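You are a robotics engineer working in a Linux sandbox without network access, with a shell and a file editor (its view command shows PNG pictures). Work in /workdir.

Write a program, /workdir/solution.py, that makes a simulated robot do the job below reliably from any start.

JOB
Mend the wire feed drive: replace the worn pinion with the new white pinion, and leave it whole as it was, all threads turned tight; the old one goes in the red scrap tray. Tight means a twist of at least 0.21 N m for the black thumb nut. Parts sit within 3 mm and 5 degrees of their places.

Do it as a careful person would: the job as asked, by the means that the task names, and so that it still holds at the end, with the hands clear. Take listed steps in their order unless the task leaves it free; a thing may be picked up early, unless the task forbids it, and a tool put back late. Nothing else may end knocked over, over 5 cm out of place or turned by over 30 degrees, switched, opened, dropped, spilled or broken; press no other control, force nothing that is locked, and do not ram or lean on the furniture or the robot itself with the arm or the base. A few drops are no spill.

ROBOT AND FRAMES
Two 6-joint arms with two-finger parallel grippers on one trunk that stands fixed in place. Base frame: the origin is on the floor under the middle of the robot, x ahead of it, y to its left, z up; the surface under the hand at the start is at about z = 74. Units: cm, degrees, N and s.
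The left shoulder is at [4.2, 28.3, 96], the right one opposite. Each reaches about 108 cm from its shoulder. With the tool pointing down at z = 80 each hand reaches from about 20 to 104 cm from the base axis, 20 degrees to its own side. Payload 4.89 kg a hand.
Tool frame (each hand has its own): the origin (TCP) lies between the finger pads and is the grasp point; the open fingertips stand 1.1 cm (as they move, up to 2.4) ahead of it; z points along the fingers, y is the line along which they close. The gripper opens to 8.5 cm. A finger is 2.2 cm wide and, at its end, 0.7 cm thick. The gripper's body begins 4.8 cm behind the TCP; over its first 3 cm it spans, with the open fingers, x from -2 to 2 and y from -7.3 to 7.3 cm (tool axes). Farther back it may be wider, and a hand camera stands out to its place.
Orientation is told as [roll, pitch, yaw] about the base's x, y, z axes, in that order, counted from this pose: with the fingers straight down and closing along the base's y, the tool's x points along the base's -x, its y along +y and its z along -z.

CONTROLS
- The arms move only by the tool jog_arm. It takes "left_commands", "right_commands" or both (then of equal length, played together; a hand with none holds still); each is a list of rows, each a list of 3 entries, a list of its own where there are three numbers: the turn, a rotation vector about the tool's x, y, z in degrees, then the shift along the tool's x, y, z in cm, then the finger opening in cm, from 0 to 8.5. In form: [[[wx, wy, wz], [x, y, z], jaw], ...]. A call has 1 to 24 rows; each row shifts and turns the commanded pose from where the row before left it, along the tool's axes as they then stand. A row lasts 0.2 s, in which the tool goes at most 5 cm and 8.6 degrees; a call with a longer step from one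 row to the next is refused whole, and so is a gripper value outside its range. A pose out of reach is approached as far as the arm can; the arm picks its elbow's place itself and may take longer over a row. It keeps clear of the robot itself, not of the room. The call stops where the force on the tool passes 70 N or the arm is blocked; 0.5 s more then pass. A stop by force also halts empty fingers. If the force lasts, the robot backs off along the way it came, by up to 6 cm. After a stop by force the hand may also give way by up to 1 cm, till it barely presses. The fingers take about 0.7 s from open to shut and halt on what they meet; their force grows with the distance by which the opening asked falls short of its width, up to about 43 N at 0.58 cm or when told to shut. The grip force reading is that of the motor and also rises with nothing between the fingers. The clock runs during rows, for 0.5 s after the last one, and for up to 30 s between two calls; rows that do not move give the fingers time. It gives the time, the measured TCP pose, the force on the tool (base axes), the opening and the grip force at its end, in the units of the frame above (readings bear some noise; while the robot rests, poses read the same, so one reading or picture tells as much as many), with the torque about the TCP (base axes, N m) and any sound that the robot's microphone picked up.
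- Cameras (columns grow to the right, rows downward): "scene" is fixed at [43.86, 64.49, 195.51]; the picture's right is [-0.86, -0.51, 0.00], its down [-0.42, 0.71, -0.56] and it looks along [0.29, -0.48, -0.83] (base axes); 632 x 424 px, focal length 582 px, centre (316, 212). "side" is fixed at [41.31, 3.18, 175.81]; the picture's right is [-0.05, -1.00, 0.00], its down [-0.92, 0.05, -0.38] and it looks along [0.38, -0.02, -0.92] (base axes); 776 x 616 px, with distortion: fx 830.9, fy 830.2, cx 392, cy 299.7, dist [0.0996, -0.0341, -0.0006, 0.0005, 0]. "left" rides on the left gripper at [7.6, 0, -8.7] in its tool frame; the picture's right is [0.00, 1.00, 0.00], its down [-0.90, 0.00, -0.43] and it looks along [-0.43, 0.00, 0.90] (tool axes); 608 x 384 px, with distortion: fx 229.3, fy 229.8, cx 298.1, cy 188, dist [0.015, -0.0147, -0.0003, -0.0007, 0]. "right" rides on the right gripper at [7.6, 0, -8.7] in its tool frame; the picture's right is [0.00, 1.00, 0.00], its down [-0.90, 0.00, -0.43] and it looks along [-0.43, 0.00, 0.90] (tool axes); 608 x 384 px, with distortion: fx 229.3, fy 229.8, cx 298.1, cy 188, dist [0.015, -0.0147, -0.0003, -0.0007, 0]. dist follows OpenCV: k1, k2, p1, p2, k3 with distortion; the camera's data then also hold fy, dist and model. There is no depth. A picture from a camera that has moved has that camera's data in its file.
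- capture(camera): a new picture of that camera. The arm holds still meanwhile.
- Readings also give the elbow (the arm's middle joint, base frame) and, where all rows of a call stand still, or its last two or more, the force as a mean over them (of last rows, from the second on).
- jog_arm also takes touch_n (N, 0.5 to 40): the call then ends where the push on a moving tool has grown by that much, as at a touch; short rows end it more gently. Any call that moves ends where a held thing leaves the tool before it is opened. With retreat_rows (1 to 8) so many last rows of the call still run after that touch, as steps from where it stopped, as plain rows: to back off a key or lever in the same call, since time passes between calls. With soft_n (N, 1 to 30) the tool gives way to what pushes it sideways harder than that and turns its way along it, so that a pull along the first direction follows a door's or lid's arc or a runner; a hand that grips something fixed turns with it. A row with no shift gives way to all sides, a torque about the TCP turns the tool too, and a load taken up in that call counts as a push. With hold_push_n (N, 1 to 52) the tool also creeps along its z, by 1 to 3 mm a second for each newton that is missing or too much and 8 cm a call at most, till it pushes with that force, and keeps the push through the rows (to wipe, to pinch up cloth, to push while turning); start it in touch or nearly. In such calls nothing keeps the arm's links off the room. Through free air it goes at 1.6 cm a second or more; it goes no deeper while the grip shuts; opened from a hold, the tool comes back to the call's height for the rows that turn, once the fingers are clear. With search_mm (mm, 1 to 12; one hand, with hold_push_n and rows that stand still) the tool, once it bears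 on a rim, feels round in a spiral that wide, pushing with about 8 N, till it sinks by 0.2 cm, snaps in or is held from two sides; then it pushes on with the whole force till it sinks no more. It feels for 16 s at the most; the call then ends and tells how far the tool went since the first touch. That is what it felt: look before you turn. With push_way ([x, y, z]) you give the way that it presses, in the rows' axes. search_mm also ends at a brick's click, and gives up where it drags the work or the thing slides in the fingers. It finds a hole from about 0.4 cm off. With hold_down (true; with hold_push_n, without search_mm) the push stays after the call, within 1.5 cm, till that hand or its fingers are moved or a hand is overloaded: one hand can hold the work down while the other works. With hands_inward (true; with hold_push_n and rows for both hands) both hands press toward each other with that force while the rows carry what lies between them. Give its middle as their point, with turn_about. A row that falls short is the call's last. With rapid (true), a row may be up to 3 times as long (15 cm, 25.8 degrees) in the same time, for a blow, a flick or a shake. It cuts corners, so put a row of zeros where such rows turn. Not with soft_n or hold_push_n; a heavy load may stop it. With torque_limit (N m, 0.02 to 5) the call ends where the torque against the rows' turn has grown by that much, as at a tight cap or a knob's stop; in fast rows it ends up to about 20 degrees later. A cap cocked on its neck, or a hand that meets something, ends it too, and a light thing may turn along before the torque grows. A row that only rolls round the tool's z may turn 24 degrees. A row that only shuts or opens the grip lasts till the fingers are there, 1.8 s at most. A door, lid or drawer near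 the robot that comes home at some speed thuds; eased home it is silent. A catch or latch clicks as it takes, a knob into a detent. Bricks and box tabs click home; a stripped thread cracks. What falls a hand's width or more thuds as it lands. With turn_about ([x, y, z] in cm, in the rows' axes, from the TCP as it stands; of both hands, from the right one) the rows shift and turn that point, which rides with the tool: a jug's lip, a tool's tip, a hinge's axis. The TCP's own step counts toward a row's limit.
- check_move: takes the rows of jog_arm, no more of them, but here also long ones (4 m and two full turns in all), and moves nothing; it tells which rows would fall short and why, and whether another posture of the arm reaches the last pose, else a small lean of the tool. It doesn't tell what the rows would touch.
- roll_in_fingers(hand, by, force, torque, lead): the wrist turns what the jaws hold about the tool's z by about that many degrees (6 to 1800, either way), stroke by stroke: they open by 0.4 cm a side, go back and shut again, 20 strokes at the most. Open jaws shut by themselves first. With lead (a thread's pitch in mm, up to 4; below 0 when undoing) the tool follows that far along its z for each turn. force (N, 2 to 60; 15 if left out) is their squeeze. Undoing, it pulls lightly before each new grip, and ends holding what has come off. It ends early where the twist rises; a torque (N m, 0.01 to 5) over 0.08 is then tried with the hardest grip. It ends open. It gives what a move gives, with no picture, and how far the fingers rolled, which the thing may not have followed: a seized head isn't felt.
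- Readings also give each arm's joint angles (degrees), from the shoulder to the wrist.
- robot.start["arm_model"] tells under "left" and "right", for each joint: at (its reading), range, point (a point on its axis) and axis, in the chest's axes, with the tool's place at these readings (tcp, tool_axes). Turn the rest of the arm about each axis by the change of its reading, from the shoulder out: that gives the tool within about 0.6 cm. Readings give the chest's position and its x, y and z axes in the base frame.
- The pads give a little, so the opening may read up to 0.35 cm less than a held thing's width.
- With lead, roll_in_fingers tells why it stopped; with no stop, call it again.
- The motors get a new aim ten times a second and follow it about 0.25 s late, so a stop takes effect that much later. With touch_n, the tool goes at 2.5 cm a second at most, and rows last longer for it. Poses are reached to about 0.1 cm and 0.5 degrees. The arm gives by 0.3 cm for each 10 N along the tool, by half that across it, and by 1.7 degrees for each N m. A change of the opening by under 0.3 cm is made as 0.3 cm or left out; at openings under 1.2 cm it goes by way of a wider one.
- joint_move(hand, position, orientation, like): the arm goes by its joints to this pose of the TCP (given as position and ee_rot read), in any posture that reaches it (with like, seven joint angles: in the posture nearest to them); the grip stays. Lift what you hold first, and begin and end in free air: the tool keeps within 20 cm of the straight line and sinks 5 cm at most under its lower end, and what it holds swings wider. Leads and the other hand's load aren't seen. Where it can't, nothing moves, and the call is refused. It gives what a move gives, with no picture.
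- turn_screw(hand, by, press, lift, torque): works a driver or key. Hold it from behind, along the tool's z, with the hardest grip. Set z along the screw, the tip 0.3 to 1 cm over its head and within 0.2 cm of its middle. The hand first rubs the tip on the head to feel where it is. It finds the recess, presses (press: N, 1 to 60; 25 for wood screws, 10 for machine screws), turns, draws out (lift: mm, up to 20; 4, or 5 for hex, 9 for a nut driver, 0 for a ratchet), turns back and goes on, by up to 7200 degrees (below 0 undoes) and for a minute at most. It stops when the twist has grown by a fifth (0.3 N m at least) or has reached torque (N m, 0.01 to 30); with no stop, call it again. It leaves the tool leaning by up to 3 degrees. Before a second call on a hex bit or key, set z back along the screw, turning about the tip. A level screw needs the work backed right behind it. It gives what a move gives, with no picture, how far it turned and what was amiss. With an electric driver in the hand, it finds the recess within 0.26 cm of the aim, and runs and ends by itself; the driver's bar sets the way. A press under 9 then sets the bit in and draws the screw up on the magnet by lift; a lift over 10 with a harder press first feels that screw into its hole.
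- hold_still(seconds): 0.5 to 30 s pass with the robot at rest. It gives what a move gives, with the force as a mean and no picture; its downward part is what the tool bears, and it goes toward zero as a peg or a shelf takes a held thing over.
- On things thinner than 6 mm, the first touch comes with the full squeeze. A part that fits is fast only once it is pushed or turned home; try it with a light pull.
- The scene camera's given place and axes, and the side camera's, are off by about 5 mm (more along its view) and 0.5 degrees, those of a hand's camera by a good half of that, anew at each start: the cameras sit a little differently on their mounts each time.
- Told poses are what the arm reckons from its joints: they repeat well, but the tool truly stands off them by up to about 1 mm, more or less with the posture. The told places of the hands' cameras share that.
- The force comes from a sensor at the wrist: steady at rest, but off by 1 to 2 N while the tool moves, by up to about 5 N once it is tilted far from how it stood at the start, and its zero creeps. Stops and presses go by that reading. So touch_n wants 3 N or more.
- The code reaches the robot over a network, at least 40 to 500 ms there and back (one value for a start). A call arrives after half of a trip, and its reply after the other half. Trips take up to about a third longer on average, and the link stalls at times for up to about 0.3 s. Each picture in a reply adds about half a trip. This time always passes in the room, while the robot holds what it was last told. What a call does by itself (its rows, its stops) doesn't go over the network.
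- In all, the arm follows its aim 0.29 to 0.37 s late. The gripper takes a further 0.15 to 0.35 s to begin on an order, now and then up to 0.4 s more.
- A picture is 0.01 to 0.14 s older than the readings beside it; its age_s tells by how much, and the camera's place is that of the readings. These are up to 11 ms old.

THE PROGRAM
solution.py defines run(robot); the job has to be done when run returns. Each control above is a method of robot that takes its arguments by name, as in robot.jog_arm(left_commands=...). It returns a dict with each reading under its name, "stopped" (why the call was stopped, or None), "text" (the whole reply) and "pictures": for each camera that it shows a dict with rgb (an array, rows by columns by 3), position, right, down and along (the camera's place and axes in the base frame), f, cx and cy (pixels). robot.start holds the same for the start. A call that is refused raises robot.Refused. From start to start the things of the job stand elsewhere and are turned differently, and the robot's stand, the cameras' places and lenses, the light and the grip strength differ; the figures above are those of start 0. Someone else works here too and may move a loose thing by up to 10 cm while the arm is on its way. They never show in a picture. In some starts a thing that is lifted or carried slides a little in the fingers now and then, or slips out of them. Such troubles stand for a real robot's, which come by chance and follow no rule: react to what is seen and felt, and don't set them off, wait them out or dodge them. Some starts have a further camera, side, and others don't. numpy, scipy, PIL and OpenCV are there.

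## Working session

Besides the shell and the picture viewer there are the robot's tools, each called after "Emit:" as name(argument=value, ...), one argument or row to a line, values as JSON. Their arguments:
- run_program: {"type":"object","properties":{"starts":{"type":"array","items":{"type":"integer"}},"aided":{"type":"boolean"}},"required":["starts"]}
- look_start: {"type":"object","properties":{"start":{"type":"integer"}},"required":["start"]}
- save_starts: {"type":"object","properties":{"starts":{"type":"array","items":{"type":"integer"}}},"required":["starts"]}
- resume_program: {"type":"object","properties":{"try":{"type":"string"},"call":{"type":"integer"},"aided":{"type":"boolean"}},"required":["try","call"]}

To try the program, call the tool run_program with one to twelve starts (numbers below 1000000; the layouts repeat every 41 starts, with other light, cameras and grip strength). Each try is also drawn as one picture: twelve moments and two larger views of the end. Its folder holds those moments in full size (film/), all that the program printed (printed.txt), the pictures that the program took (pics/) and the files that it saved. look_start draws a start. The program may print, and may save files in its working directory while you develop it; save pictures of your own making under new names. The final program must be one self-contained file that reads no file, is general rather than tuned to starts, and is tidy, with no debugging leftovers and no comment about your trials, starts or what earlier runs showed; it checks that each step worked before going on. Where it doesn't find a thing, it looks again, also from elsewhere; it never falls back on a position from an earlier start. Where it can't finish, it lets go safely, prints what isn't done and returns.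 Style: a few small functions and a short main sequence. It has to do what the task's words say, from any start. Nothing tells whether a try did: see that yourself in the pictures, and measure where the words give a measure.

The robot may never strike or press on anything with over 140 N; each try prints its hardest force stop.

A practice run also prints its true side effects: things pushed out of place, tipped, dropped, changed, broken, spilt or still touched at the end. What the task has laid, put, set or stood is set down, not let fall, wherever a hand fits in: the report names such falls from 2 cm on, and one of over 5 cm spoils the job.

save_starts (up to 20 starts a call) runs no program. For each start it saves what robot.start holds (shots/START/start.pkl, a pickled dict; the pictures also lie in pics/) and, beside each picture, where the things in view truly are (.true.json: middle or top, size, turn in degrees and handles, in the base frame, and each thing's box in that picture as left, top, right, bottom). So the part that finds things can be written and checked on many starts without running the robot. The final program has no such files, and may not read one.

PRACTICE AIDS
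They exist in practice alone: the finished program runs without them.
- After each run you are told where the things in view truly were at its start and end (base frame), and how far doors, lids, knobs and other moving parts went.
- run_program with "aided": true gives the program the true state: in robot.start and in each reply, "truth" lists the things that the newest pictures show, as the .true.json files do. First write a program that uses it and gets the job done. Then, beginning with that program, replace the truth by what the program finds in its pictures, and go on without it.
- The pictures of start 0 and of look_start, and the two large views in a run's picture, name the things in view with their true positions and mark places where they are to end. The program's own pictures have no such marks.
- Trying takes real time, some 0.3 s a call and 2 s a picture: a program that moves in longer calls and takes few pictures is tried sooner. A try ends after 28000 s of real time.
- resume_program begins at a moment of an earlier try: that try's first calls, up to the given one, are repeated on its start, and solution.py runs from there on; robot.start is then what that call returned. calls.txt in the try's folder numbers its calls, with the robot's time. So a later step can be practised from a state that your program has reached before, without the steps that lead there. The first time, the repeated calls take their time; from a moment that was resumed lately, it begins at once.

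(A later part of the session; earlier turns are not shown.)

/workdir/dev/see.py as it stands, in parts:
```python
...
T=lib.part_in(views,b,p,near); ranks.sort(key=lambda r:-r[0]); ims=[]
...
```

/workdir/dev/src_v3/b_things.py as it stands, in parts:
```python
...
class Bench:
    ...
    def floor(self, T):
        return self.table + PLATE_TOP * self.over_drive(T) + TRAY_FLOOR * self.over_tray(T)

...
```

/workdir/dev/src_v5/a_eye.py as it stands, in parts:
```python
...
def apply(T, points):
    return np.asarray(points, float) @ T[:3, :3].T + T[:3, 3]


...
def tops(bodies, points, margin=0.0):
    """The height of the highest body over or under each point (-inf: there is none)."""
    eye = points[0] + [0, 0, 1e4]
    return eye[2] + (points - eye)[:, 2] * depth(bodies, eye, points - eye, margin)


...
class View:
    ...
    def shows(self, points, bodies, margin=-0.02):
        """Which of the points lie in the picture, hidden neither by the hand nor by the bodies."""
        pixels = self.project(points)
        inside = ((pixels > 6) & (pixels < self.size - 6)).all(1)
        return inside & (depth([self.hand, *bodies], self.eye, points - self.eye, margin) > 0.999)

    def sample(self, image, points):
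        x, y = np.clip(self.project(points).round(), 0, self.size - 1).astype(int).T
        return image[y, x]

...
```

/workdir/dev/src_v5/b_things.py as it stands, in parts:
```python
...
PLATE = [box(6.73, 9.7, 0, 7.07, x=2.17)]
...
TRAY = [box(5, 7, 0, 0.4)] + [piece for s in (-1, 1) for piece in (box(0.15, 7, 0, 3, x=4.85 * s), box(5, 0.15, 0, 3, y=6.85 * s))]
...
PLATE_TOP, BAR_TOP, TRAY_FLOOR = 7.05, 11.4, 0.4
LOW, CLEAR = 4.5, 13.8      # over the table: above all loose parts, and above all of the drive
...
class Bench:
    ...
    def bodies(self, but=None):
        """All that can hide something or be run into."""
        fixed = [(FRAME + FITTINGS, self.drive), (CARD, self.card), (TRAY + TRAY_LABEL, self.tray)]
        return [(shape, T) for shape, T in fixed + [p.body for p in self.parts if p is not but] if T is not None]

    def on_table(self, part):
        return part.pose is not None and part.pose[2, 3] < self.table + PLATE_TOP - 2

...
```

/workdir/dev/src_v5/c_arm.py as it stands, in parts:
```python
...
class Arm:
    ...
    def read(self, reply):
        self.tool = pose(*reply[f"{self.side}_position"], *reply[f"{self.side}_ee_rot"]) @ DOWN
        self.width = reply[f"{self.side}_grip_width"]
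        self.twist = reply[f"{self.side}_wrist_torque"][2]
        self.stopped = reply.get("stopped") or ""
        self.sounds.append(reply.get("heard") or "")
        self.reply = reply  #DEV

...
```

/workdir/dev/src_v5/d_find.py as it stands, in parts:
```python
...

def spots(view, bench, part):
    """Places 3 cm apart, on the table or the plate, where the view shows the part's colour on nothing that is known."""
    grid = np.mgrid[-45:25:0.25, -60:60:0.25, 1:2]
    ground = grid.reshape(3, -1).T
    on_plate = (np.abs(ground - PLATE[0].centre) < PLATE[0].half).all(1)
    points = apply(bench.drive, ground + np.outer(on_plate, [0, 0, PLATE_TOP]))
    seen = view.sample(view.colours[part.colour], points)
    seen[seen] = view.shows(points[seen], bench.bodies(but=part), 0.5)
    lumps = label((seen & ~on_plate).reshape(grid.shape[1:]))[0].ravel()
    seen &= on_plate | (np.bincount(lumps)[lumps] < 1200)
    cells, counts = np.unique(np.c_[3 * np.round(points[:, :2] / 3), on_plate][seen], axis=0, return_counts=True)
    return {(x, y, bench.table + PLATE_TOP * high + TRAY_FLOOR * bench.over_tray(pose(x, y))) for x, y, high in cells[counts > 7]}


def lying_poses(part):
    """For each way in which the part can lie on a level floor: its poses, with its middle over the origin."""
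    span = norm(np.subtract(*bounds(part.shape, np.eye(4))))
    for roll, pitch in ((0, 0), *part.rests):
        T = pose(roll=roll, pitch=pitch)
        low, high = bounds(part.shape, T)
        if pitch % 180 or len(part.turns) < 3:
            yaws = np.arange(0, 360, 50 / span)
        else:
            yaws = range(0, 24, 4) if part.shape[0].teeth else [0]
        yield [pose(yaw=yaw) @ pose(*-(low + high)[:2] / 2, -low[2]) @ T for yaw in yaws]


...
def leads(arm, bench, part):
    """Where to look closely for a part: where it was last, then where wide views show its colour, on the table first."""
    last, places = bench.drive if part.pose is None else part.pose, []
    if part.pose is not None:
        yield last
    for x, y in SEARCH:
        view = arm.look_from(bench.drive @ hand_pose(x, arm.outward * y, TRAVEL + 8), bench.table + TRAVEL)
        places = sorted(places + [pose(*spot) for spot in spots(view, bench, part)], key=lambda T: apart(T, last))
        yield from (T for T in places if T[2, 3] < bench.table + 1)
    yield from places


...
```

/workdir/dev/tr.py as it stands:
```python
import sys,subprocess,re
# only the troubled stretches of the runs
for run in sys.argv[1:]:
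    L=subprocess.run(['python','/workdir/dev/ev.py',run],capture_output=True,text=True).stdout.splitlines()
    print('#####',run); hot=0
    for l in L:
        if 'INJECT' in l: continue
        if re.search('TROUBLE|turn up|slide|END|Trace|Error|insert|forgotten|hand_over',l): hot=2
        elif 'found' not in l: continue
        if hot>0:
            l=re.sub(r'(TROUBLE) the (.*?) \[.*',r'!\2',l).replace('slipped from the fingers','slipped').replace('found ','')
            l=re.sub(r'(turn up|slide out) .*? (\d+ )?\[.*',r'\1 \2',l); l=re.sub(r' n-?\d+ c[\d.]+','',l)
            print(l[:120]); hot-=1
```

Emit:
run_program(
  starts=[233,234,235,236,237,238,239,240],
  aided=true,
)

```text
start 233: the program ran to its end; ended at 1411 s after 655 calls; force stops 0; side effects: none; picture: runs/033_start233/film.png
truly, at the start (base frame, cm): white pinion middle [81.4, 0.2, 74.9], turned -83.0 degrees; brass wire guide middle [89.9, 15.0, 83.1], turned -90.0 degrees; red bearing bar middle [87.0, 15.0, 84.9], turned -90.0 degrees; steel feed roller middle [87.0, 18.2, 83.1], turned -90.0 degrees; steel feed roller middle [87.0, 11.8, 83.1], turned -90.0 degrees; black thumb nut middle [87.0, 18.2, 86.2], turned -90.0 degrees; black thumb nut middle [87.0, 11.8, 86.2], turned -90.0 degrees; worn pinion middle [87.0, 15.0, 82.0], turned -90.0 degrees; scrap top [90.0, -17.0, 74.4], turned -90.0 degrees; red scrap tray middle [90.0, -17.0, 75.5], turned -90.0 degrees
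truly, at the end (base frame, cm): white pinion middle [87.0, 15.0, 82.0], turned -89.0 degrees; brass wire guide middle [89.8, 15.0, 83.1], turned -90.0 degrees; red bearing bar middle [87.0, 15.0, 84.9], turned -90.0 degrees; steel feed roller middle [87.0, 18.2, 83.1], turned 126.0 degrees; steel feed roller middle [87.0, 11.7, 83.1], turned -90.0 degrees; black thumb nut middle [87.0, 18.2, 86.2], turned 152.0 degrees; black thumb nut middle [87.0, 11.8, 86.2], turned 15.0 degrees; worn pinion middle [89.8, -17.0, 75.3], turned -90.0 degrees; scrap top [90.0, -17.0, 74.4], turned -90.0 degrees; red scrap tray middle [90.0, -17.0, 75.5], turned -90.0 degrees
the left thumb nut slipped from the fingers
the cap slipped from the fingers
the wire guide slipped from the fingers
the wire guide does not come off
the left feed roller slipped from the fingers
the left feed roller slipped from the fingers

start 234: the program ran to its end; ended at 1240 s after 572 calls; force stops 0; side effects: none; picture: runs/033_start234/film.png
truly, at the start (base frame, cm): white pinion middle [74.0, 7.4, 74.9], turned -51.0 degrees; brass wire guide middle [89.9, 10.0, 83.1], turned -90.0 degrees; red bearing bar middle [87.0, 10.0, 84.9], turned -90.0 degrees; steel feed roller middle [87.0, 13.2, 83.1], turned -90.0 degrees; steel feed roller middle [87.0, 6.8, 83.1], turned -90.0 degrees; blue pinion cap middle [87.0, 10.0, 83.6], turned -90.0 degrees; black thumb nut middle [87.0, 13.2, 86.2], turned -90.0 degrees; black thumb nut middle [87.0, 6.8, 86.2], turned -90.0 degrees; worn pinion middle [87.0, 10.0, 82.0], turned -90.0 degrees; scrap top [90.0, -22.0, 74.4], turned -90.0 degrees; red scrap tray middle [90.0, -22.0, 75.5], turned -90.0 degrees
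truly, at the end (base frame, cm): white pinion middle [87.0, 10.0, 82.0], turned -90.0 degrees; brass wire guide middle [89.8, 9.9, 83.1], turned -90.0 degrees; red bearing bar middle [87.0, 10.0, 84.9], turned -90.0 degrees; steel feed roller middle [87.0, 13.2, 83.1], turned -89.0 degrees; steel feed roller middle [87.0, 6.7, 83.1], turned 89.0 degrees; blue pinion cap middle [87.0, 10.0, 83.6], turned -91.0 degrees; black thumb nut middle [87.0, 13.2, 86.2], turned 113.0 degrees; black thumb nut middle [87.0, 6.8, 86.2], turned 114.0 degrees; worn pinion middle [90.0, -22.1, 75.3], turned -90.0 degrees; scrap top [90.0, -22.0, 74.4], turned -90.0 degrees; red scrap tray middle [90.0, -22.0, 75.5], turned -90.0 degrees
the right feed roller slipped from the fingers
the cap slipped from the fingers
the fingers missed the left feed roller
the right feed roller slipped from the fingers
the right feed roller slipped from the fingers
the bearing bar slipped from the fingers

start 235: the program ran to its end; ended at 1227 s after 566 calls; force stops 0; side effects: none; picture: runs/033_start235/film.png
truly, at the start (base frame, cm): white pinion middle [58.9, 18.7, 74.9], turned -154.0 degrees; brass wire guide middle [79.8, 15.0, 83.1], turned -90.0 degrees; red bearing bar middle [77.0, 15.0, 84.9], turned -90.0 degrees; steel feed roller middle [77.0, 18.2, 83.1], turned -90.0 degrees; steel feed roller middle [77.0, 11.8, 83.1], turned -90.0 degrees; black thumb nut middle [77.0, 18.2, 86.2], turned -90.0 degrees; black thumb nut middle [77.0, 11.8, 86.2], turned -90.0 degrees; worn pinion middle [77.0, 15.0, 82.0], turned -90.0 degrees; scrap top [80.0, -17.0, 74.4], turned -90.0 degrees; red scrap tray middle [80.0, -17.0, 75.5], turned -90.0 degrees
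truly, at the end (base frame, cm): white pinion middle [77.0, 15.0, 82.0], turned -162.0 degrees; brass wire guide middle [79.9, 15.0, 83.1], turned -90.0 degrees; red bearing bar middle [77.0, 15.0, 84.9], turned -90.0 degrees; steel feed roller middle [77.0, 18.2, 83.1], turned -90.0 degrees; steel feed roller middle [77.0, 11.8, 83.1], turned -90.0 degrees; black thumb nut middle [77.0, 18.2, 86.2], turned 113.0 degrees; black thumb nut middle [77.0, 11.8, 86.2], turned -139.0 degrees; worn pinion middle [79.7, -17.2, 75.3], turned 16.0 degrees; scrap top [80.0, -17.0, 74.4], turned -90.0 degrees; red scrap tray middle [80.0, -17.0, 75.5], turned -90.0 degrees
the right thumb nut slipped from the fingers
the worn pinion slipped from the fingers
the fingers met something over the right thumb nut

start 236: the program ran to its end; ended at 1587 s after 659 calls; force stops 0; side effects: none; picture: runs/033_start236/film.png
truly, at the start (base frame, cm): white pinion middle [68.9, 23.3, 74.9], turned -49.0 degrees; brass wire guide middle [79.9, 10.0, 83.1], turned -90.0 degrees; red bearing bar middle [77.0, 10.0, 84.9], turned -90.0 degrees; steel feed roller middle [77.0, 13.2, 83.1], turned -90.0 degrees; steel feed roller middle [77.0, 6.8, 83.1], turned -90.0 degrees; black thumb nut middle [77.0, 13.2, 86.2], turned -90.0 degrees; black thumb nut middle [77.0, 6.8, 86.2], turned -90.0 degrees; worn pinion middle [77.0, 10.0, 82.0], turned -90.0 degrees; scrap top [80.0, -22.0, 74.4], turned -90.0 degrees; red scrap tray middle [80.0, -22.0, 75.5], turned -90.0 degrees
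truly, at the end (base frame, cm): white pinion middle [77.0, 10.0, 82.0], turned -42.0 degrees; brass wire guide middle [79.8, 10.0, 83.1], turned -90.0 degrees; red bearing bar middle [76.9, 10.0, 84.9], turned -90.0 degrees; steel feed roller middle [77.0, 13.2, 83.1], turned -106.0 degrees; steel feed roller middle [77.0, 6.8, 83.1], turned 8.0 degrees; black thumb nut middle [77.0, 13.2, 86.2], turned 66.0 degrees; black thumb nut middle [77.0, 6.8, 86.2], turned 113.0 degrees; worn pinion middle [79.9, -22.1, 75.3], turned -90.0 degrees; scrap top [80.0, -22.0, 74.4], turned -90.0 degrees; red scrap tray middle [80.0, -22.0, 75.5], turned -90.0 degrees
the left thumb nut slipped from the fingers
the left feed roller slipped from the fingers
the right feed roller slipped from the fingers
the right feed roller slipped from the fingers
the bearing bar slipped from the fingers
the fingers met something over the bearing bar

start 237: the program ran to its end; ended at 2967 s after 1284 calls; force stops 0; side effects: none; picture: runs/033_start237/film.png
truly, at the start (base frame, cm): white pinion middle [85.6, 22.7, 74.9], turned -14.0 degrees; brass wire guide middle [79.9, 5.0, 83.1], turned -90.0 degrees; red bearing bar middle [77.0, 5.0, 84.9], turned -90.0 degrees; steel feed roller middle [77.0, 8.2, 83.1], turned -90.0 degrees; steel feed roller middle [77.0, 1.8, 83.1], turned -90.0 degrees; black thumb nut middle [77.0, 8.2, 86.2], turned -90.0 degrees; black thumb nut middle [77.0, 1.8, 86.2], turned -90.0 degrees; worn pinion middle [77.0, 5.0, 82.0], turned -90.0 degrees; scrap top [80.0, -27.0, 74.4], turned -90.0 degrees; red scrap tray middle [80.0, -27.0, 75.5], turned -90.0 degrees
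truly, at the end (base frame, cm): white pinion middle [77.0, 5.0, 82.0], turned -18.0 degrees; brass wire guide middle [79.8, 5.0, 83.1], turned -90.0 degrees; red bearing bar middle [77.1, 4.9, 84.9], turned -90.0 degrees; steel feed roller middle [77.0, 8.2, 83.1], turned -89.0 degrees; steel feed roller middle [77.0, 1.8, 83.1], turned 28.0 degrees; black thumb nut middle [77.0, 8.2, 86.2], turned 9.0 degrees; black thumb nut middle [77.0, 1.8, 86.2], turned 66.0 degrees; worn pinion middle [79.9, -27.1, 75.3], turned -90.0 degrees; scrap top [80.0, -27.0, 74.4], turned -90.0 degrees; red scrap tray middle [80.0, -27.0, 75.5], turned -90.0 degrees
the right thumb nut slipped from the fingers
the right thumb nut slipped from the fingers
the bearing bar slipped from the fingers
the wire guide slipped from the fingers
the cap slipped from the fingers
the cap slipped from the fingers

start 238: the program ran to its end; ended at 1804 s after 752 calls; force stops 0; side effects: none; picture: runs/033_start238/film.png
truly, at the start (base frame, cm): white pinion middle [69.6, 25.7, 74.9], turned -99.0 degrees; brass wire guide middle [79.9, 25.0, 83.1], turned -90.0 degrees; red bearing bar middle [77.0, 25.0, 84.9], turned -90.0 degrees; steel feed roller middle [77.0, 28.2, 83.1], turned -90.0 degrees; steel feed roller middle [77.0, 21.8, 83.1], turned -90.0 degrees; blue pinion cap middle [77.0, 25.0, 83.6], turned -90.0 degrees; black thumb nut middle [77.0, 28.2, 86.2], turned -90.0 degrees; black thumb nut middle [77.0, 21.8, 86.2], turned -90.0 degrees; worn pinion middle [77.0, 25.0, 82.0], turned -90.0 degrees; scrap top [80.0, -7.0, 74.4], turned -90.0 degrees; red scrap tray middle [80.0, -7.0, 75.5], turned -90.0 degrees
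truly, at the end (base frame, cm): white pinion middle [77.0, 25.0, 82.0], turned -19.0 degrees; brass wire guide middle [79.8, 24.9, 83.1], turned -90.0 degrees; red bearing bar middle [77.0, 25.0, 84.9], turned 90.0 degrees; steel feed roller middle [77.0, 28.2, 83.1], turned 55.0 degrees; steel feed roller middle [77.0, 21.8, 83.1], turned -91.0 degrees; black thumb nut middle [77.0, 28.2, 86.2], turned 91.0 degrees; black thumb nut middle [77.0, 21.8, 86.2], turned -45.0 degrees; worn pinion middle [79.6, -7.2, 75.3], turned -90.0 degrees; scrap top [80.0, -7.0, 74.4], turned -90.0 degrees; red scrap tray middle [80.0, -7.0, 75.5], turned -90.0 degrees
the right thumb nut slipped from the fingers
the bearing bar slipped from the fingers
the left feed roller slipped from the fingers
the cap slipped from the fingers
the white pinion slipped from the fingers
the fingers met something over the white pinion

start 239: the program ran to its end; ended at 1275 s after 598 calls; force stops 0; side effects: none; picture: runs/033_start239/film.png
truly, at the start (base frame, cm): white pinion middle [68.5, 18.8, 74.9], turned -121.0 degrees; brass wire guide middle [69.8, 5.0, 83.1], turned -90.0 degrees; red bearing bar middle [67.0, 5.0, 84.9], turned -90.0 degrees; steel feed roller middle [67.0, 8.2, 83.1], turned -90.0 degrees; steel feed roller middle [67.0, 1.8, 83.1], turned -90.0 degrees; black thumb nut middle [67.0, 8.2, 86.2], turned -90.0 degrees; black thumb nut middle [67.0, 1.8, 86.2], turned -90.0 degrees; worn pinion middle [67.0, 5.0, 82.0], turned -90.0 degrees; scrap top [70.0, -27.0, 74.4], turned -90.0 degrees; red scrap tray middle [70.0, -27.0, 75.5], turned -90.0 degrees
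truly, at the end (base frame, cm): white pinion middle [67.0, 5.0, 82.0], turned 54.0 degrees; brass wire guide middle [69.9, 5.0, 83.1], turned -90.0 degrees; red bearing bar middle [67.0, 5.0, 84.9], turned -90.0 degrees; steel feed roller middle [67.0, 8.2, 83.1], turned -90.0 degrees; steel feed roller middle [67.0, 1.8, 83.1], turned -90.0 degrees; black thumb nut middle [67.0, 8.2, 86.2], turned -28.0 degrees; black thumb nut middle [67.0, 1.8, 86.2], turned 108.0 degrees; worn pinion middle [69.8, -27.0, 75.3], turned -90.0 degrees; scrap top [70.0, -27.0, 74.4], turned -90.0 degrees; red scrap tray middle [70.0, -27.0, 75.5], turned -90.0 degrees
the left thumb nut slipped from the fingers
the bearing bar slipped from the fingers
the wire guide slipped from the fingers
the cap slipped from the fingers
the worn pinion slipped from the fingers
the worn pinion slipped from the fingers

start 240: the program ran to its end; ended at 1673 s after 801 calls; force stops 0; side effects: none; picture: runs/033_start240/film.png
truly, at the start (base frame, cm): white pinion middle [79.3, 34.7, 74.9], turned -155.0 degrees; brass wire guide middle [84.9, 15.0, 83.1], turned -90.0 degrees; red bearing bar middle [82.0, 15.0, 84.9], turned -90.0 degrees; steel feed roller middle [82.0, 18.2, 83.1], turned -90.0 degrees; steel feed roller middle [82.0, 11.8, 83.1], turned -90.0 degrees; blue pinion cap middle [82.0, 15.0, 83.6], turned -90.0 degrees; black thumb nut middle [82.0, 18.2, 86.2], turned -90.0 degrees; black thumb nut middle [82.0, 11.8, 86.2], turned -90.0 degrees; worn pinion middle [82.0, 15.0, 82.0], turned -90.0 degrees; scrap top [85.0, -17.0, 74.4], turned -90.0 degrees; red scrap tray middle [85.0, -17.0, 75.5], turned -90.0 degrees
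truly, at the end (base frame, cm): white pinion middle [82.0, 15.0, 82.0], turned -162.0 degrees; brass wire guide middle [84.8, 15.0, 83.1], turned -90.0 degrees; red bearing bar middle [82.0, 15.0, 84.9], turned -90.0 degrees; steel feed roller middle [82.0, 18.2, 83.1], turned -168.0 degrees; steel feed roller middle [82.0, 11.7, 83.1], turned 73.0 degrees; blue pinion cap middle [82.0, 15.0, 83.6], turned 124.0 degrees; black thumb nut middle [82.0, 18.2, 86.2], turned 138.0 degrees; black thumb nut middle [82.0, 11.8, 86.2], turned -32.0 degrees; worn pinion middle [84.6, -17.1, 75.3], turned -90.0 degrees; scrap top [85.0, -17.0, 74.4], turned -90.0 degrees; red scrap tray middle [85.0, -17.0, 75.5], turned -90.0 degrees
the left thumb nut slipped from the fingers
the right feed roller slipped from the fingers
the left feed roller slipped from the fingers
the cap slipped from the fingers
the worn pinion slipped from the fingers
the cap slipped from the fingers
```

```bash
cd /workdir; for r in runs/033*; do echo "$r inj $(grep -c INJECT $r/log.txt) slips $(grep -c 'TROUBLE.*slipped' $r/log.txt) $(grep END $r/log.txt)"; grep "  twist" $r/log.txt | sed 's/  */ /g'; grep " cap \[" $r/log.txt | tail -1 | cut -c1-160; done
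```

```text
runs/033_start233 inj 5 slips 5 1411.1 END 0
1208.6 twist [ 0. 0. 0.04 -0.01 0.26 0.38 0.36 0.37 0.42] 0.38 grip 39.5
1345.5 twist [0. 0. 0.26 0.29 0.3 0.36 0.38 0.52] 0.42 grip 40.2
 585.5 found cap [-0.03 -0.    9.07  0.    0.    0.  ] tilt 0
runs/033_start234 inj 5 slips 5 1239.6 END 0
1028.2 twist [0. 0. 0.08 0.07 0.17 0.27 0.31 0.32 0.41 0.45] 0.39 grip 43.0
1173.8 twist [ 0. 0. -0.01 -0.07 -0.12 -0.02 0.27 0.32 0.44 0.5 ] 0.42 grip 43.4
 554.4 found cap [-0.03 -0.01  9.03  0.    0.   -0.  ] tilt 0
runs/033_start235 inj 2 slips 2 1227.4 END 0
 902.8 twist [0. 0. 0.1 0.01 0.16 0.19 0.3 0.33 0.39 0.42] 0.38 grip 35.6
1077.2 twist [0. 0. 0.14 0.11 0.14 0.22 0.25 0.42 0.44 0.46] 0.44 grip 35.3
 590.9 found cap [-0.04 -0.01  9.05  0.    0.    0.  ] tilt 0
runs/033_start236 inj 6 slips 7 1586.5 END 0
1328.7 twist [0. 0. 0.16 0.12 0.33 0.25 0.19 0.12 0.02 0.1 0.38 0.34 0.35 0.53] 0.41 grip 36.5
1487.3 twist [0. 0. 0.09 0.11 0.17 0.2 0.22 0.36 0.34 0.47] 0.39 grip 36.9
 655.1 found cap [-0.02 -0.02  9.04  0.    0.    0.  ] tilt 0
runs/033_start237 inj 9 slips 9 2967.2 END 0
2759.6 twist [0. 0. 0.12 0.25 0.32 0.31 0.41 0.38 0.46] 0.42 grip 46.9
2905.4 twist [ 0. 0. 0.07 0.33 0.22 0.24 0.06 0.03 -0.14 0.1 0.22 0.38 0.34 0.47] 0.4 grip 46.6
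 869.0 found cap [-0.04  0.    9.08  0.    0.    0.  ] tilt 0
runs/033_start238 inj 11 slips 11 1804.3 END 0
1571.2 twist [0. 0. 0.18 0.27 0.3 0.33 0.43 0.48] 0.41 grip 43.2
1734.2 twist [ 0. 0. 0.23 0.34 0.3 0.35 0.28 0.22 0.2 0.1 -0.02 0.2 0.41 0.45 0.52] 0.46 grip 42.4
1080.5 found cap [-0.02 -0.01  9.04  0.    0.    0.  ] tilt 0
runs/033_start239 inj 6 slips 6 1275.1 END 0
1006.2 twist [ 0. 0. 0.11 -0.17 0.16 0.26 0.36 0.33 0.5 ] 0.4 grip 44.9
1150.4 twist [ 0. 0. 0.03 -0.02 0.18 0.14 0.29 0.26 0.33 0.34 0.44 0.42] 0.4 grip 44.4
 617.9 found cap [-0.04 -0.    9.05  0.    0.    0.  ] tilt 0
runs/033_start240 inj 12 slips 13 1672.6 END 0
1400.3 twist [0. 0. 0.19 0.15 0.21 0.19 0.07 0.21 0.33 0.36 0.3 0.39 0.4 0.53] 0.44 grip 35.9
1606.7 twist [ 0. 0. 0.03 -0.05 0.18 0.25 0.14 0.33 0.37 0.33 0.46] 0.39 grip 35.2
 874.2 found cap [-0.02 -0.02  9.05  0.    0.    0.  ] tilt 0
```

```bash
cd /workdir && python dev/tr.py 033_start237
```

```text
##### 033_start237
149 v11 !right thumb nut slipped
159 v13 right thumb nut (-0.0,-3.2,11.2) tilt 0 s5 f0.34 | true (-0.0,-3.1,12.9) 0
252 v14 !right thumb nut slipped
264 v16 right thumb nut (-13.8,1.8,0.0) tilt 0 s114 f0.91 | true (-13.8,1.9,0.8) 0
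391 v20 !bearing bar slipped
402 forgotten right thumb nut
417 v24 bearing bar (-12.0,5.2,0.0) tilt 0 s241 f0.91 
521 v31 !wire guide slipped
542 v35 wire guide (-15.3,-6.3,0.0) tilt 0 s155 f0.84 
560 v36 !cap slipped
572 v38 cap (-7.5,7.7,-0.0) tilt 0 s49 f0.87 
679 v49 !cap slipped
689 v51 cap (-4.3,3.8,7.0) tilt 0 s54 f0.79 
693 turn up 15 
725 v54 cap (-13.9,16.0,-0.0) tilt 0 s63 f0.82 
735 v54 !cap slipped
751 v58 cap (-13.6,15.4,-0.0) tilt 0 s61 f0.81 
761 v58 !cap slipped
779 v63 cap (-18.8,3.7,0.9) tilt 90 s45 f0.67 | true (-19.1,4.3,0.9) 90
783 turn up 70 
809 v66 cap (-16.2,15.9,0.9) tilt 90 s45 f0.69 | true (-16.8,16.0,0.9) 87
812 turn up 3 
840 v69 cap (-15.9,21.8,-0.0) tilt 0 s63 f0.80 | true (-15.9,21.8,0.6) 0
928 insert left feed roller ((0.0), (0.0)) height 2.27 
931 insert left feed roller ((0.17), (0.0)) height 2.4 
936 insert left feed roller ((0.08500000000000002), (0.14722431864335458)) height 0.01 
944 v79 left feed roller (-0.0,3.2,8.0) tilt 0 s150 f0.73 | true (-0.0,3.3,9.1) 0
980 v81 !right feed roller slipped
992 v83 right feed roller (-11.7,4.4,2.6) tilt 152 s72 f0.61 | true (-12.0,4.8,2.2) 0
1003 turn up 105 
1011 v84 !fingers missed the right feed roller
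1247 v124 !left hand did not find the right feed roller
1260 == hand_over ['right feed roller']
1489 v169 !right hand did not find the right feed roller
1710 v207 !left hand did not find the right feed roller
1719 == hand_over ['right feed roller']
1898 v244 !right hand did not find the right feed roller
2112 v284 !left hand did not find the right feed roller
2123 == hand_over ['right feed roller']
2161 v293 right feed roller (-11.5,4.2,1.4) tilt 47 s43 f0.56 | true (-12.0,4.8,2.2) 0
2169 slide out 
2392 v330 !left hand did not find the right feed roller
2404 == hand_over ['right feed roller']
2440 v339 right feed roller (-11.9,4.7,1.0) tilt 1 s143 f0.87 | true (-12.0,4.8,2.2) 0
2445 slide out 
2479 forgotten bearing bar
2498 v345 right feed roller (-12.9,7.6,1.2) tilt 13 s91 f0.66 | true (-13.1,7.7,2.2) 0
2505 turn up 3 
2534 v348 right feed roller (-13.9,17.8,0.0) tilt 0 s228 f0.77 | true (-13.9,17.8,1.2) 0
2556 insert right feed roller ((0.0), (0.0)) height 2.32 
2559 insert right feed roller ((0.17), (0.0)) height 2.52 
2564 insert right feed roller ((0.08500000000000002), (0.14722431864335458)) height 0.02 
2572 v350 right feed roller (-0.0,-3.2,8.0) tilt 0 s143 f0.74 | true (-0.0,-3.1,9.1) 0
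2612 insert bearing bar ((0.0), (0.0)) height 2.32 
2616 insert bearing bar ((0.17), (0.0)) height 0.02 
2624 v354 bearing bar (0.0,-0.1,10.4) tilt 0 s270 f0.85 | true (0.1,-0.0,10.9) 180
2967 END 0
```

```bash
cd /workdir && python dev/tr.py 033_start233 033_start234 033_start235 033_start236 | grep -v insert
```

```text
##### 033_start233
252 v14 !left thumb nut slipped
265 v16 left thumb nut (-13.8,-4.7,1.6) tilt 180 s108 f0.76 | true (-13.8,-4.7,0.7) 180
547 v41 !cap slipped
560 v43 cap (-0.0,-0.0,9.1) tilt 0 s45 f0.80 | true (-0.0,0.0,9.7) 0
602 v47 !wire guide slipped
613 v49 wire guide (3.0,1.0,9.6) tilt 114 s5 f0.41 | true (2.7,1.4,9.1) 113
618 turn up 121 
634 v50 !wire guide does not come off
640 v52 wire guide (1.4,2.3,9.6) tilt 148 s24 f0.56 | true (2.9,2.2,9.0) 127
647 turn up 257 
679 v55 wire guide (-14.1,18.2,1.1) tilt 90 s92 f0.73 | true (-14.0,19.3,1.6) 90
687 turn up 1 
719 v58 wire guide (-20.0,18.1,0.0) tilt 0 s129 f0.80 | true (-20.0,18.6,1.0) 0
767 v62 !left feed roller slipped
778 v64 left feed roller (-7.6,-0.8,0.0) tilt 0 s185 f0.83 | true (-7.6,-0.8,1.1) 0
795 v64 !left feed roller slipped
821 v68 left feed roller (-6.9,4.8,2.4) tilt 128 s52 f0.55 | true (-6.3,4.6,2.1) 45
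833 turn up 114 
867 v71 left feed roller (-13.9,19.0,0.0) tilt 0 s212 f0.76 | true (-13.8,19.0,1.1) 0
1009 turn up 98 
1038 v86 left thumb nut (-18.2,-8.1,1.4) tilt 90 s56 f0.69 | true (-18.1,-9.0,1.2) 90
1041 turn up 
1070 v89 left thumb nut (-24.1,-8.0,0.0) tilt 0 s92 f0.81 | true (-24.1,-8.1,0.7) 0
1411 END 0
##### 033_start234
321 v20 !right feed roller slipped
334 v22 right feed roller (-10.3,-6.0,0.0) tilt 0 s213 f0.79 | true (-10.2,-6.0,1.2) 0
426 v29 !cap slipped
441 v31 cap (-14.2,16.3,-0.0) tilt 0 s58 f0.76 | true (-14.1,16.3,0.6) 0
591 v46 wire guide (3.4,-0.0,8.0) tilt 0 s102 f0.81 | true (2.8,-0.0,9.1) 0
610 v48 !fingers missed the left feed roller
626 v52 left feed roller (-14.6,-10.9,0.0) tilt 0 s234 f0.82 | true (-14.6,-10.9,1.2) 0
693 v56 !right feed roller slipped
725 v61 right feed roller (-16.9,-2.6,0.0) tilt 0 s266 f0.80 | true (-16.9,-2.6,1.2) 0
738 v61 !right feed roller slipped
767 v66 right feed roller (-13.0,2.4,0.0) tilt 0 s183 f0.85 | true (-12.9,2.4,1.2) 0
836 v70 !bearing bar slipped
847 forgotten right thumb nut
859 v74 bearing bar (-27.9,4.0,0.0) tilt 0 s328 f0.88 | true (-27.8,4.0,0.5) 0
1239 END 0
##### 033_start235
145 v11 !right thumb nut slipped
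157 v13 right thumb nut (-6.7,-1.4,0.0) tilt 0 s63 f0.85 | true (-6.7,-1.4,0.7) 0
476 v32 !worn pinion slipped
510 v43 worn pinion (4.9,-12.4,1.4) tilt 90 s32 f0.69 | true (4.8,-11.4,1.3) 90
937 v73 !fingers met something over the right thumb nut
952 v77 right thumb nut (-14.7,1.5,-0.0) tilt 0 s107 f0.89 | true (-14.7,1.5,0.7) 0
1109 turn up 70 
1144 v86 worn pinion (-14.0,-13.1,1.6) tilt 114 s26 f0.50 | true (-14.0,-14.2,1.2) 114
1148 turn up 23 
1185 v90 worn pinion (-17.9,-9.9,0.0) tilt 0 s38 f0.53 | true (-17.9,-10.1,0.8) 0
1227 END 0
##### 033_start236
265 v14 !left thumb nut slipped
278 v16 left thumb nut (-10.5,2.3,1.4) tilt 90 s52 f0.76 | true (-10.6,1.4,1.3) 90
392 v23 !left feed roller slipped
401 v25 left feed roller (-0.0,3.2,8.0) tilt 0 s168 f0.79 | true (-0.1,3.1,9.1) 0
713 v49 wire guide (3.4,-0.0,8.0) tilt 0 s142 f0.86 | true (2.8,-0.1,9.1) 0
793 v55 !right feed roller slipped
805 v57 right feed roller (-9.1,5.4,0.0) tilt 0 s193 f0.84 | true (-9.2,5.3,1.2) 0
829 v57 !right feed roller slipped
839 v59 right feed roller (-8.7,5.5,0.0) tilt 0 s198 f0.85 | true (-8.7,5.4,1.2) 0
921 v63 !bearing bar slipped
934 forgotten left thumb nut
934 v65 bearing bar (-6.6,1.0,-0.0) tilt 0 s227 f0.89 | true (-6.7,0.9,0.5) 0
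950 slide out 
976 v68 bearing bar (-8.7,5.5,-0.0) tilt 0 s263 f0.94 | true (-8.8,5.5,0.5) 0
987 turn up 487 
1002 v69 !fingers met something over the bearing bar
1013 v71 bearing bar (-8.7,5.5,-0.0) tilt 0 s270 f0.91 | true (-8.8,5.5,0.5) 0
1027 slide out 
1053 v74 bearing bar (-11.0,9.9,-0.0) tilt 0 s249 f0.90 | true (-11.0,9.8,0.5) 0
1063 turn up 21 
1073 v75 !bearing bar slipped
1098 v79 bearing bar (-13.5,12.4,0.0) tilt 0 s261 f0.95 | true (-13.5,12.2,0.5) 0
1144 v81 bearing bar (-0.1,0.1,10.4) tilt 0 s249 f0.77 | true (-0.1,-0.1,10.9) 0
1163 turn up 56 
1199 v87 left thumb nut (-17.9,-3.8,0.0) tilt 0 s100 f0.81 | true (-18.0,-3.9,0.8) 0
1526 v96 !worn pinion slipped
1543 v99 worn pinion (2.9,-31.8,0.4) tilt 0 s79 f0.67 | true (2.9,-32.0,1.3) 0
1586 END 0
```

```bash
cd /workdir && python dev/tr.py 033_start238 033_start239 033_start240 | grep -v insert
```

```text
##### 033_start238
156 v11 !right thumb nut slipped
168 v13 right thumb nut (-4.1,-1.9,7.0) tilt 0 s72 f0.79 | true (-4.0,-1.8,7.8) 0
175 turn up 
210 v17 right thumb nut (-13.9,-2.1,0.0) tilt 0 s81 f0.70 | true (-13.9,-1.9,0.8) 0
352 v21 !bearing bar slipped
366 forgotten right thumb nut
366 forgotten white pinion
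366 v23 bearing bar (-10.7,1.4,0.0) tilt 0 s240 f0.89 | true (-10.6,1.6,0.5) 0
443 v27 !left feed roller slipped
471 v31 left feed roller (-12.3,0.8,0.9) tilt 26 s131 f0.82 | true (-12.7,0.7,1.9) 25
530 v35 !cap slipped
553 v39 cap (-18.5,-2.6,-0.0) tilt 0 s36 f0.70 | true (-18.4,-2.5,0.6) 0
614 turn up 96 
641 v45 !white pinion slipped
652 v47 white pinion (-8.4,-2.6,1.1) tilt 4 s51 f0.73 | true (-8.4,-2.4,1.9) 0
660 turn up 8 
669 v48 !fingers met something over the white pinion
677 v50 white pinion (-8.4,-2.5,1.0) tilt 0 s61 f0.83 | true (-8.4,-2.4,1.9) 0
688 turn up 40 
727 v53 white pinion (-14.0,-10.1,0.0) tilt 0 s90 f0.69 | true (-14.0,-9.9,0.9) 0
739 v53 !white pinion slipped
752 v55 white pinion (-4.5,-3.2,7.1) tilt 0 s114 f0.79 | true (-4.4,-3.1,7.9) 0
766 turn up 8 
803 v58 white pinion (-14.0,-10.1,0.0) tilt 0 s91 f0.69 | true (-14.0,-9.9,0.9) 0
816 v58 !white pinion slipped
862 v65 white pinion (1.0,-21.8,1.6) tilt 114 s42 f0.71 | true (0.8,-22.6,1.2) 115
867 turn up 35 
878 v66 !white pinion slipped
898 v70 white pinion (-8.6,-25.7,0.0) tilt 0 s103 f0.72 | true (-8.6,-25.6,0.9) 0
910 v70 !white pinion slipped
925 v72 white pinion (-0.0,-0.0,7.2) tilt 0 s43 f0.67 | true (0.0,0.1,8.0) 0
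947 turn up 12 
977 v77 cap (-18.1,-10.1,0.0) tilt 0 s49 f0.70 | true (-18.0,-10.1,0.6) 0
987 v77 !cap slipped
1000 v79 cap (-5.7,-4.4,-0.0) tilt 0 s30 f0.75 | true (-5.5,-4.2,0.6) 0
1004 turn up 80 
1050 v82 cap (-13.9,-10.1,-0.0) tilt 0 s51 f0.69 | true (-13.8,-10.0,0.6) 0
1132 turn up 8 
1171 v93 left feed roller (-13.5,-9.7,0.0) tilt 0 s208 f0.73 | true (-13.4,-9.6,1.2) 0
1294 turn up 120 
1335 v104 bearing bar (-14.0,13.8,0.0) tilt 0 s320 f0.83 | true (-13.9,13.9,0.5) 0
1387 v108 !left thumb nut slipped
1398 v110 left thumb nut (-3.7,3.3,7.0) tilt 0 s46 f0.64 | true (-3.6,3.4,7.8) 0
1405 turn up 12 
1443 v113 left thumb nut (-14.0,4.0,-0.0) tilt 0 s77 f0.69 | true (-13.9,4.2,0.8) 0
1804 END 0
##### 033_start239
257 v14 !left thumb nut slipped
277 v18 left thumb nut (-15.3,1.8,1.6) tilt 180 s85 f0.65 | true (-15.3,1.9,0.8) 180
292 v19 !bearing bar slipped
307 v21 bearing bar (-28.7,2.3,-0.0) tilt 0 s331 f0.87 | true (-28.7,2.4,0.5) 180
409 v28 !wire guide slipped
419 v30 wire guide (-3.4,3.2,7.0) tilt 0 s141 f0.87 | true (-4.0,3.3,8.1) 0
429 turn up 4 
459 v34 wire guide (-13.9,-14.1,0.0) tilt 0 s109 f0.72 | true (-13.9,-14.5,1.1) 0
478 v35 !cap slipped
493 v37 cap (-26.7,13.6,-0.0) tilt 0 s55 f0.75 | true (-26.7,13.7,0.6) 0
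656 v53 wire guide (3.4,-0.0,8.1) tilt 0 s129 f0.82 | true (2.9,0.1,9.1) 0
815 turn up 98 
845 v70 left thumb nut (-14.0,-4.0,1.4) tilt 90 s47 f0.60 | true (-14.0,-4.7,1.3) 90
849 turn up 
879 v73 left thumb nut (-17.9,-8.1,-0.0) tilt 0 s73 f0.68 | true (-17.9,-8.0,0.8) 0
1187 v82 !worn pinion slipped
1207 v87 worn pinion (-20.4,-16.8,0.0) tilt 0 s47 f0.52 | true (-20.5,-16.8,0.9) 0
1218 v87 !worn pinion slipped
1233 v90 worn pinion (2.5,-31.5,0.4) tilt 0 s68 f0.56 | true (2.5,-31.6,1.3) 0
1275 END 0
##### 033_start240
247 v14 !left thumb nut slipped
260 v16 left thumb nut (-23.1,4.1,0.0) tilt 0 s86 f0.80 | true (-23.2,4.0,0.8) 0
321 v20 !right feed roller slipped
332 v22 right feed roller (-11.4,2.5,2.4) tilt 128 s28 f0.47 | true (-10.6,2.4,1.6) 127
358 v23 !left feed roller slipped
369 v25 left feed roller (-8.2,6.3,2.4) tilt 180 s90 f0.67 | true (-8.3,6.2,1.2) 180
429 v29 !cap slipped
446 v33 cap (-11.3,-1.0,0.9) tilt 90 s17 f0.59 | true (-11.7,-0.6,0.9) 90
464 v34 !worn pinion slipped
484 v38 worn pinion (-17.6,-16.0,0.0) tilt 0 s51 f0.57 | true (-17.6,-16.1,0.9) 0
552 slide out 
581 forgotten bearing bar
593 v52 cap (-11.9,-1.3,0.9) tilt 90 s33 f0.63 | true (-12.4,-0.9,0.9) 89
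597 turn up 83 
613 v53 !cap slipped
625 v55 cap (-24.6,-2.2,1.2) tilt 180 s54 f0.69 | true (-24.6,-2.3,0.6) 180
628 turn up 96 
659 v58 cap (-24.1,-9.1,0.9) tilt 90 s25 f0.54 | true (-24.1,-8.5,0.9) 90
663 turn up 3 
673 v59 !cap slipped
690 v63 cap (-21.1,-14.3,0.9) tilt 90 s23 f0.51 | true (-21.5,-13.8,0.9) 89
694 turn up 3 
724 v66 cap (-26.0,-13.9,0.0) tilt 0 s39 f0.61 | true (-25.9,-14.0,0.6) 0
734 v66 !cap slipped
751 v70 cap (-26.4,-14.1,-0.0) tilt 0 s38 f0.60 | true (-26.4,-14.2,0.6) 0
761 v70 !cap slipped
774 forgotten right feed roller
774 v72 cap (-4.6,-2.3,7.0) tilt 0 s44 f0.70 | true (-4.5,-2.4,7.6) 0
778 turn up 8 
811 v75 cap (-24.0,-4.0,-0.0) tilt 0 s44 f0.66 | true (-24.1,-4.0,0.6) 0
824 v75 !cap slipped
841 v79 cap (-23.9,-4.0,-0.0) tilt 0 s46 f0.68 | true (-23.9,-4.0,0.6) 0
926 v85 wire guide (3.4,-0.0,8.0) tilt 0 s95 f0.74 | true (2.7,-0.1,9.1) 0
951 turn up 169 
969 v88 !left feed roller slipped
990 v92 left feed roller (-16.8,12.2,0.0) tilt 0 s129 f0.62 | true (-16.8,12.2,1.2) 0
1049 turn up 78 
1061 v97 !right feed roller slipped
1077 v101 right feed roller (-8.6,6.2,2.4) tilt 180 s91 f0.70 | true (-8.7,6.0,1.2) 180
1088 turn up 87 
1120 v104 right feed roller (-14.1,12.1,2.0) tilt 90 s88 f0.64 | true (-14.2,10.8,1.9) 90
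1125 turn up 
1155 v107 right feed roller (-17.6,16.0,0.0) tilt 0 s134 f0.63 | true (-17.7,16.0,1.2) 0
1193 v109 right feed roller (-0.1,-3.3,8.0) tilt 0 s48 f0.59 | true (-0.1,-3.4,9.1) 0
1408 v117 left thumb nut (0.0,3.2,11.4) tilt 0 s48 f0.58 | true (-0.1,3.1,12.2) 0
1426 v119 !right thumb nut slipped
1441 v123 right thumb nut (-15.0,3.5,1.4) tilt 90 s61 f0.69 | true (-14.6,4.2,1.3) 90
1445 turn up 
1479 v126 right thumb nut (-14.0,-0.1,-0.0) tilt 0 s70 f0.69 | true (-14.1,-0.1,0.8) 0
1672 END 0
```

```bash
cd /workdir && python - <<'E'
s=open('src/d_find.py').read()
a=s.index("def spots"); b=s.index("def lying_poses")
s=s[:a]+'''def spots(view, bench, part):
    """Places 3 cm apart, each on its floor, where the view shows the part's colour on nothing that is known."""
    grid = np.mgrid[-45:25:0.25, -60:60:0.25, 0:1]
    points = apply(bench.drive, grid.reshape(3, -1).T)
    points[:, 2] = bench.floor(points, part) + 1
    seen = view.sample(view.colours[part.colour], points)
    seen[seen] = view.shows(points[seen], bench.bodies(but=part), 0.5)
    on_drive = points[:, 2] > bench.table + PLATE_TOP
    lumps = label((seen & ~on_drive).reshape(grid.shape[1:]))[0].ravel()
    seen &= on_drive | (np.bincount(lumps)[lumps] < 1200)
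    cells, counts = np.unique(np.round(points[seen] / (3, 3, 0.1)) * (3, 3, 0.1), axis=0, return_counts=True)
    return {(x, y, z - 1) for x, y, z in cells[counts > 7]}


'''+s[b:]
s=s.replace("if T[2, 3] < bench.table + 1)","if T[2, 3] < bench.table + LOW)")
open('src/d_find.py','w').write(s)
s=open('src/b_things.py').read()
s=s.replace('''    def on_table(self, part):''','''    def floor(self, points, part):
        """The height of what the part could lie on at each point: the table, the plate, the tray or the bar."""
        bars = [p.body for p in self.parts if p.colour == "red" and p is not part]
        flats = [(shape, T) for shape, T in [(PLATE, self.drive), (TRAY[:1], self.tray), *bars] if T is not None]
        return np.maximum(tops(flats, points), self.table)

    def on_table(self, part):''')
open('src/b_things.py','w').write(s)
E
cat dev/lib.py; cd dev; for a in "033_start237 83 right_feed_roller" "033_start238 47 white_pinion" "033_start238 31 left_feed_roller" "033_start236 99 worn_pinion" "033_start238 110 left_thumb_nut"; do set -- $a; echo $a; python see.py $1 $2 "$(echo $3 | tr _ ' ')" 2; done
```

```text
import sys,glob,pickle,os,json
os.environ['OMP_NUM_THREADS']='1'; os.environ['OPENBLAS_NUM_THREADS']='1'
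sys.path.insert(0,'/workdir/dev')
for _f in sorted(glob.glob('/workdir/src/[0a-y]_*.py')): exec(compile(open(_f).read(),_f,'exec'))
np.set_printoptions(precision=3,suppress=True,linewidth=200)
def load(f, corr=np.eye(4)):
    p=pickle.load(open(f,'rb')); T=np.eye(4); T[:3,:3]=p['R']; T[:3,3]=p['p']
    v=View(p,T,p['width'],corr); v.truth=p.get('truth'); v.name=f; return v
def overlay(v, bodies, crop=None, sc=4, others=(), gain=1, text=''):
    im=np.clip(v.rgb*gain,0,255).astype(np.uint8)
    x0,y0,x1,y1=crop or (0,0,im.shape[1],im.shape[0])
    im=cv2.resize(im[y0:y1,x0:x1],None,fx=sc,fy=sc,interpolation=cv2.INTER_CUBIC)
    for k,(shape,T) in enumerate(bodies):
        pts=v.outline(shape,T,[b for j,b in enumerate(bodies) if j!=k]+list(others))[0]
        for u in v.project(apply(T,pts)): cv2.circle(im,(int(round((u[0]-x0+.5)*sc-.5)),int(round((u[1]-y0+.5)*sc-.5))),1,(255,0,255),-1)
    cv2.putText(im,text,(3,14),0,.45,(255,255,0))
    return im
def around(v,T,r=40):
    c=np.clip(v.project(apply(T,[[0,0,1]]))[0].astype(int),r,v.size-r); return (c[0]-r,c[1]-r,c[0]+r,c[1]+r)
def tile(ims, cols, out):
    h=max(i.shape[0] for i in ims); w=max(i.shape[1] for i in ims)
    M=np.zeros((-(-len(ims)//cols)*h,cols*w,3),np.uint8)
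    for k,i in enumerate(ims): M[(k//cols)*h:(k//cols)*h+i.shape[0],(k%cols)*w:(k%cols)*w+i.shape[1]]=i
    cv2.imwrite(out,M[...,::-1])
def labels(v):
    im=np.full(v.rgb.shape,(255,0,255),np.uint8)
    for k,c in dict(mat=(0,110,0),steel=(128,128,128),black=(0,0,0),white=(255,255,255),red=(255,0,0),brass=(255,220,0),brown=(150,70,0),blue=(0,0,255)).items(): im[v.colours[k]]=c
    return im
VERBOSE=[True]
def note(*a):
    if VERBOSE[0]: print(*a)
def lv(run,n):
    p=pickle.load(open(f'/workdir/runs/{run}/v{n:03d}.pkl','rb')); p['rgb']=cv2.imdecode(p['jpg'],1)
    v=View(p,p['tool'],p['width'],p['correction']); v.tool=p['tool']; v.name=f'{run}/{n}'; return v

def show_ranks(ranks, bench, part):
    if not VERBOSE[0]: return
    ranks.sort(key=lambda r: -r[0]); seen = []
    for score, f, n, c, T, *_ in ranks:
        key = (round(tilt_of(T) / 20), *np.round(T[:2, 3] / 4))
        if key not in seen and len(seen) < 4:
            seen.append(key); print("  guess", part.name, "score %.0f found %.2f n %d colour %.2f tilt %.0f" % (score, f, n, c, tilt_of(T)), numbers(inv(bench.drive) @ T).round(2), "of", len(ranks))
def bench_at(run,n):
    p=pickle.load(open(f'/workdir/runs/{run}/v{n:03d}.pkl','rb'))
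    old,new=make_parts(); b=Bench([*old,new]); b.drive=p['drive']; b.tray=p['tray']; b.card=p['card'] if p.get('card') is not None else b.drive@pose(18)
    for q in b.parts: q.pose=p['poses'][q.name]
    b.truth=p['truth']; b.named={q.name:q for q in b.parts}
    return b
RANKS=[]
033_start237 83 right_feed_roller
s192/207 f0.87 u96 c0.76-0.12 t0 [-11.98   4.68   0.97   0.     0.    -0.08]
s168/207 f0.88 u97 c0.76-0.11 t1 [-11.97   4.69   1.06   0.62  -0.8   -0.08]
033_start238 47 white_pinion
s69/106 f0.80 u22 c0.96-0.19 t0 [-8.35 -2.53  0.96  0.    0.    4.91]
s59/106 f0.80 u22 c0.95-0.19 t1 [-8.35 -2.54  1.01 -0.55 -0.51  4.73]
033_start238 31 left_feed_roller
s131/180 f0.82 u76 c0.82-0.09 t27 [-12.29   0.77   0.94   8.67 -25.14   1.66]
s97/185 f0.58 u60 c0.82-0.06 t0 [-12.73   0.67   0.96   0.     0.     0.28]
033_start236 99 worn_pinion
s79/135 f0.67 u32 c0.98-0.10 t0 [  2.94 -31.81   0.4    0.     0.     0.2 ]
s70/135 f0.69 u33 c0.99-0.09 t2 [  2.95 -31.78   0.46   1.06  -1.52   0.21]
033_start238 110 left_thumb_nut
s46/99 f0.64 u23 c0.88-0.58 t0 [-3.67  3.33  7.06  0.    0.    0.28]
s41/100 f0.65 u24 c0.88-0.57 t3 [-3.73  3.29  7.06 -1.8   2.1   0.27]
```

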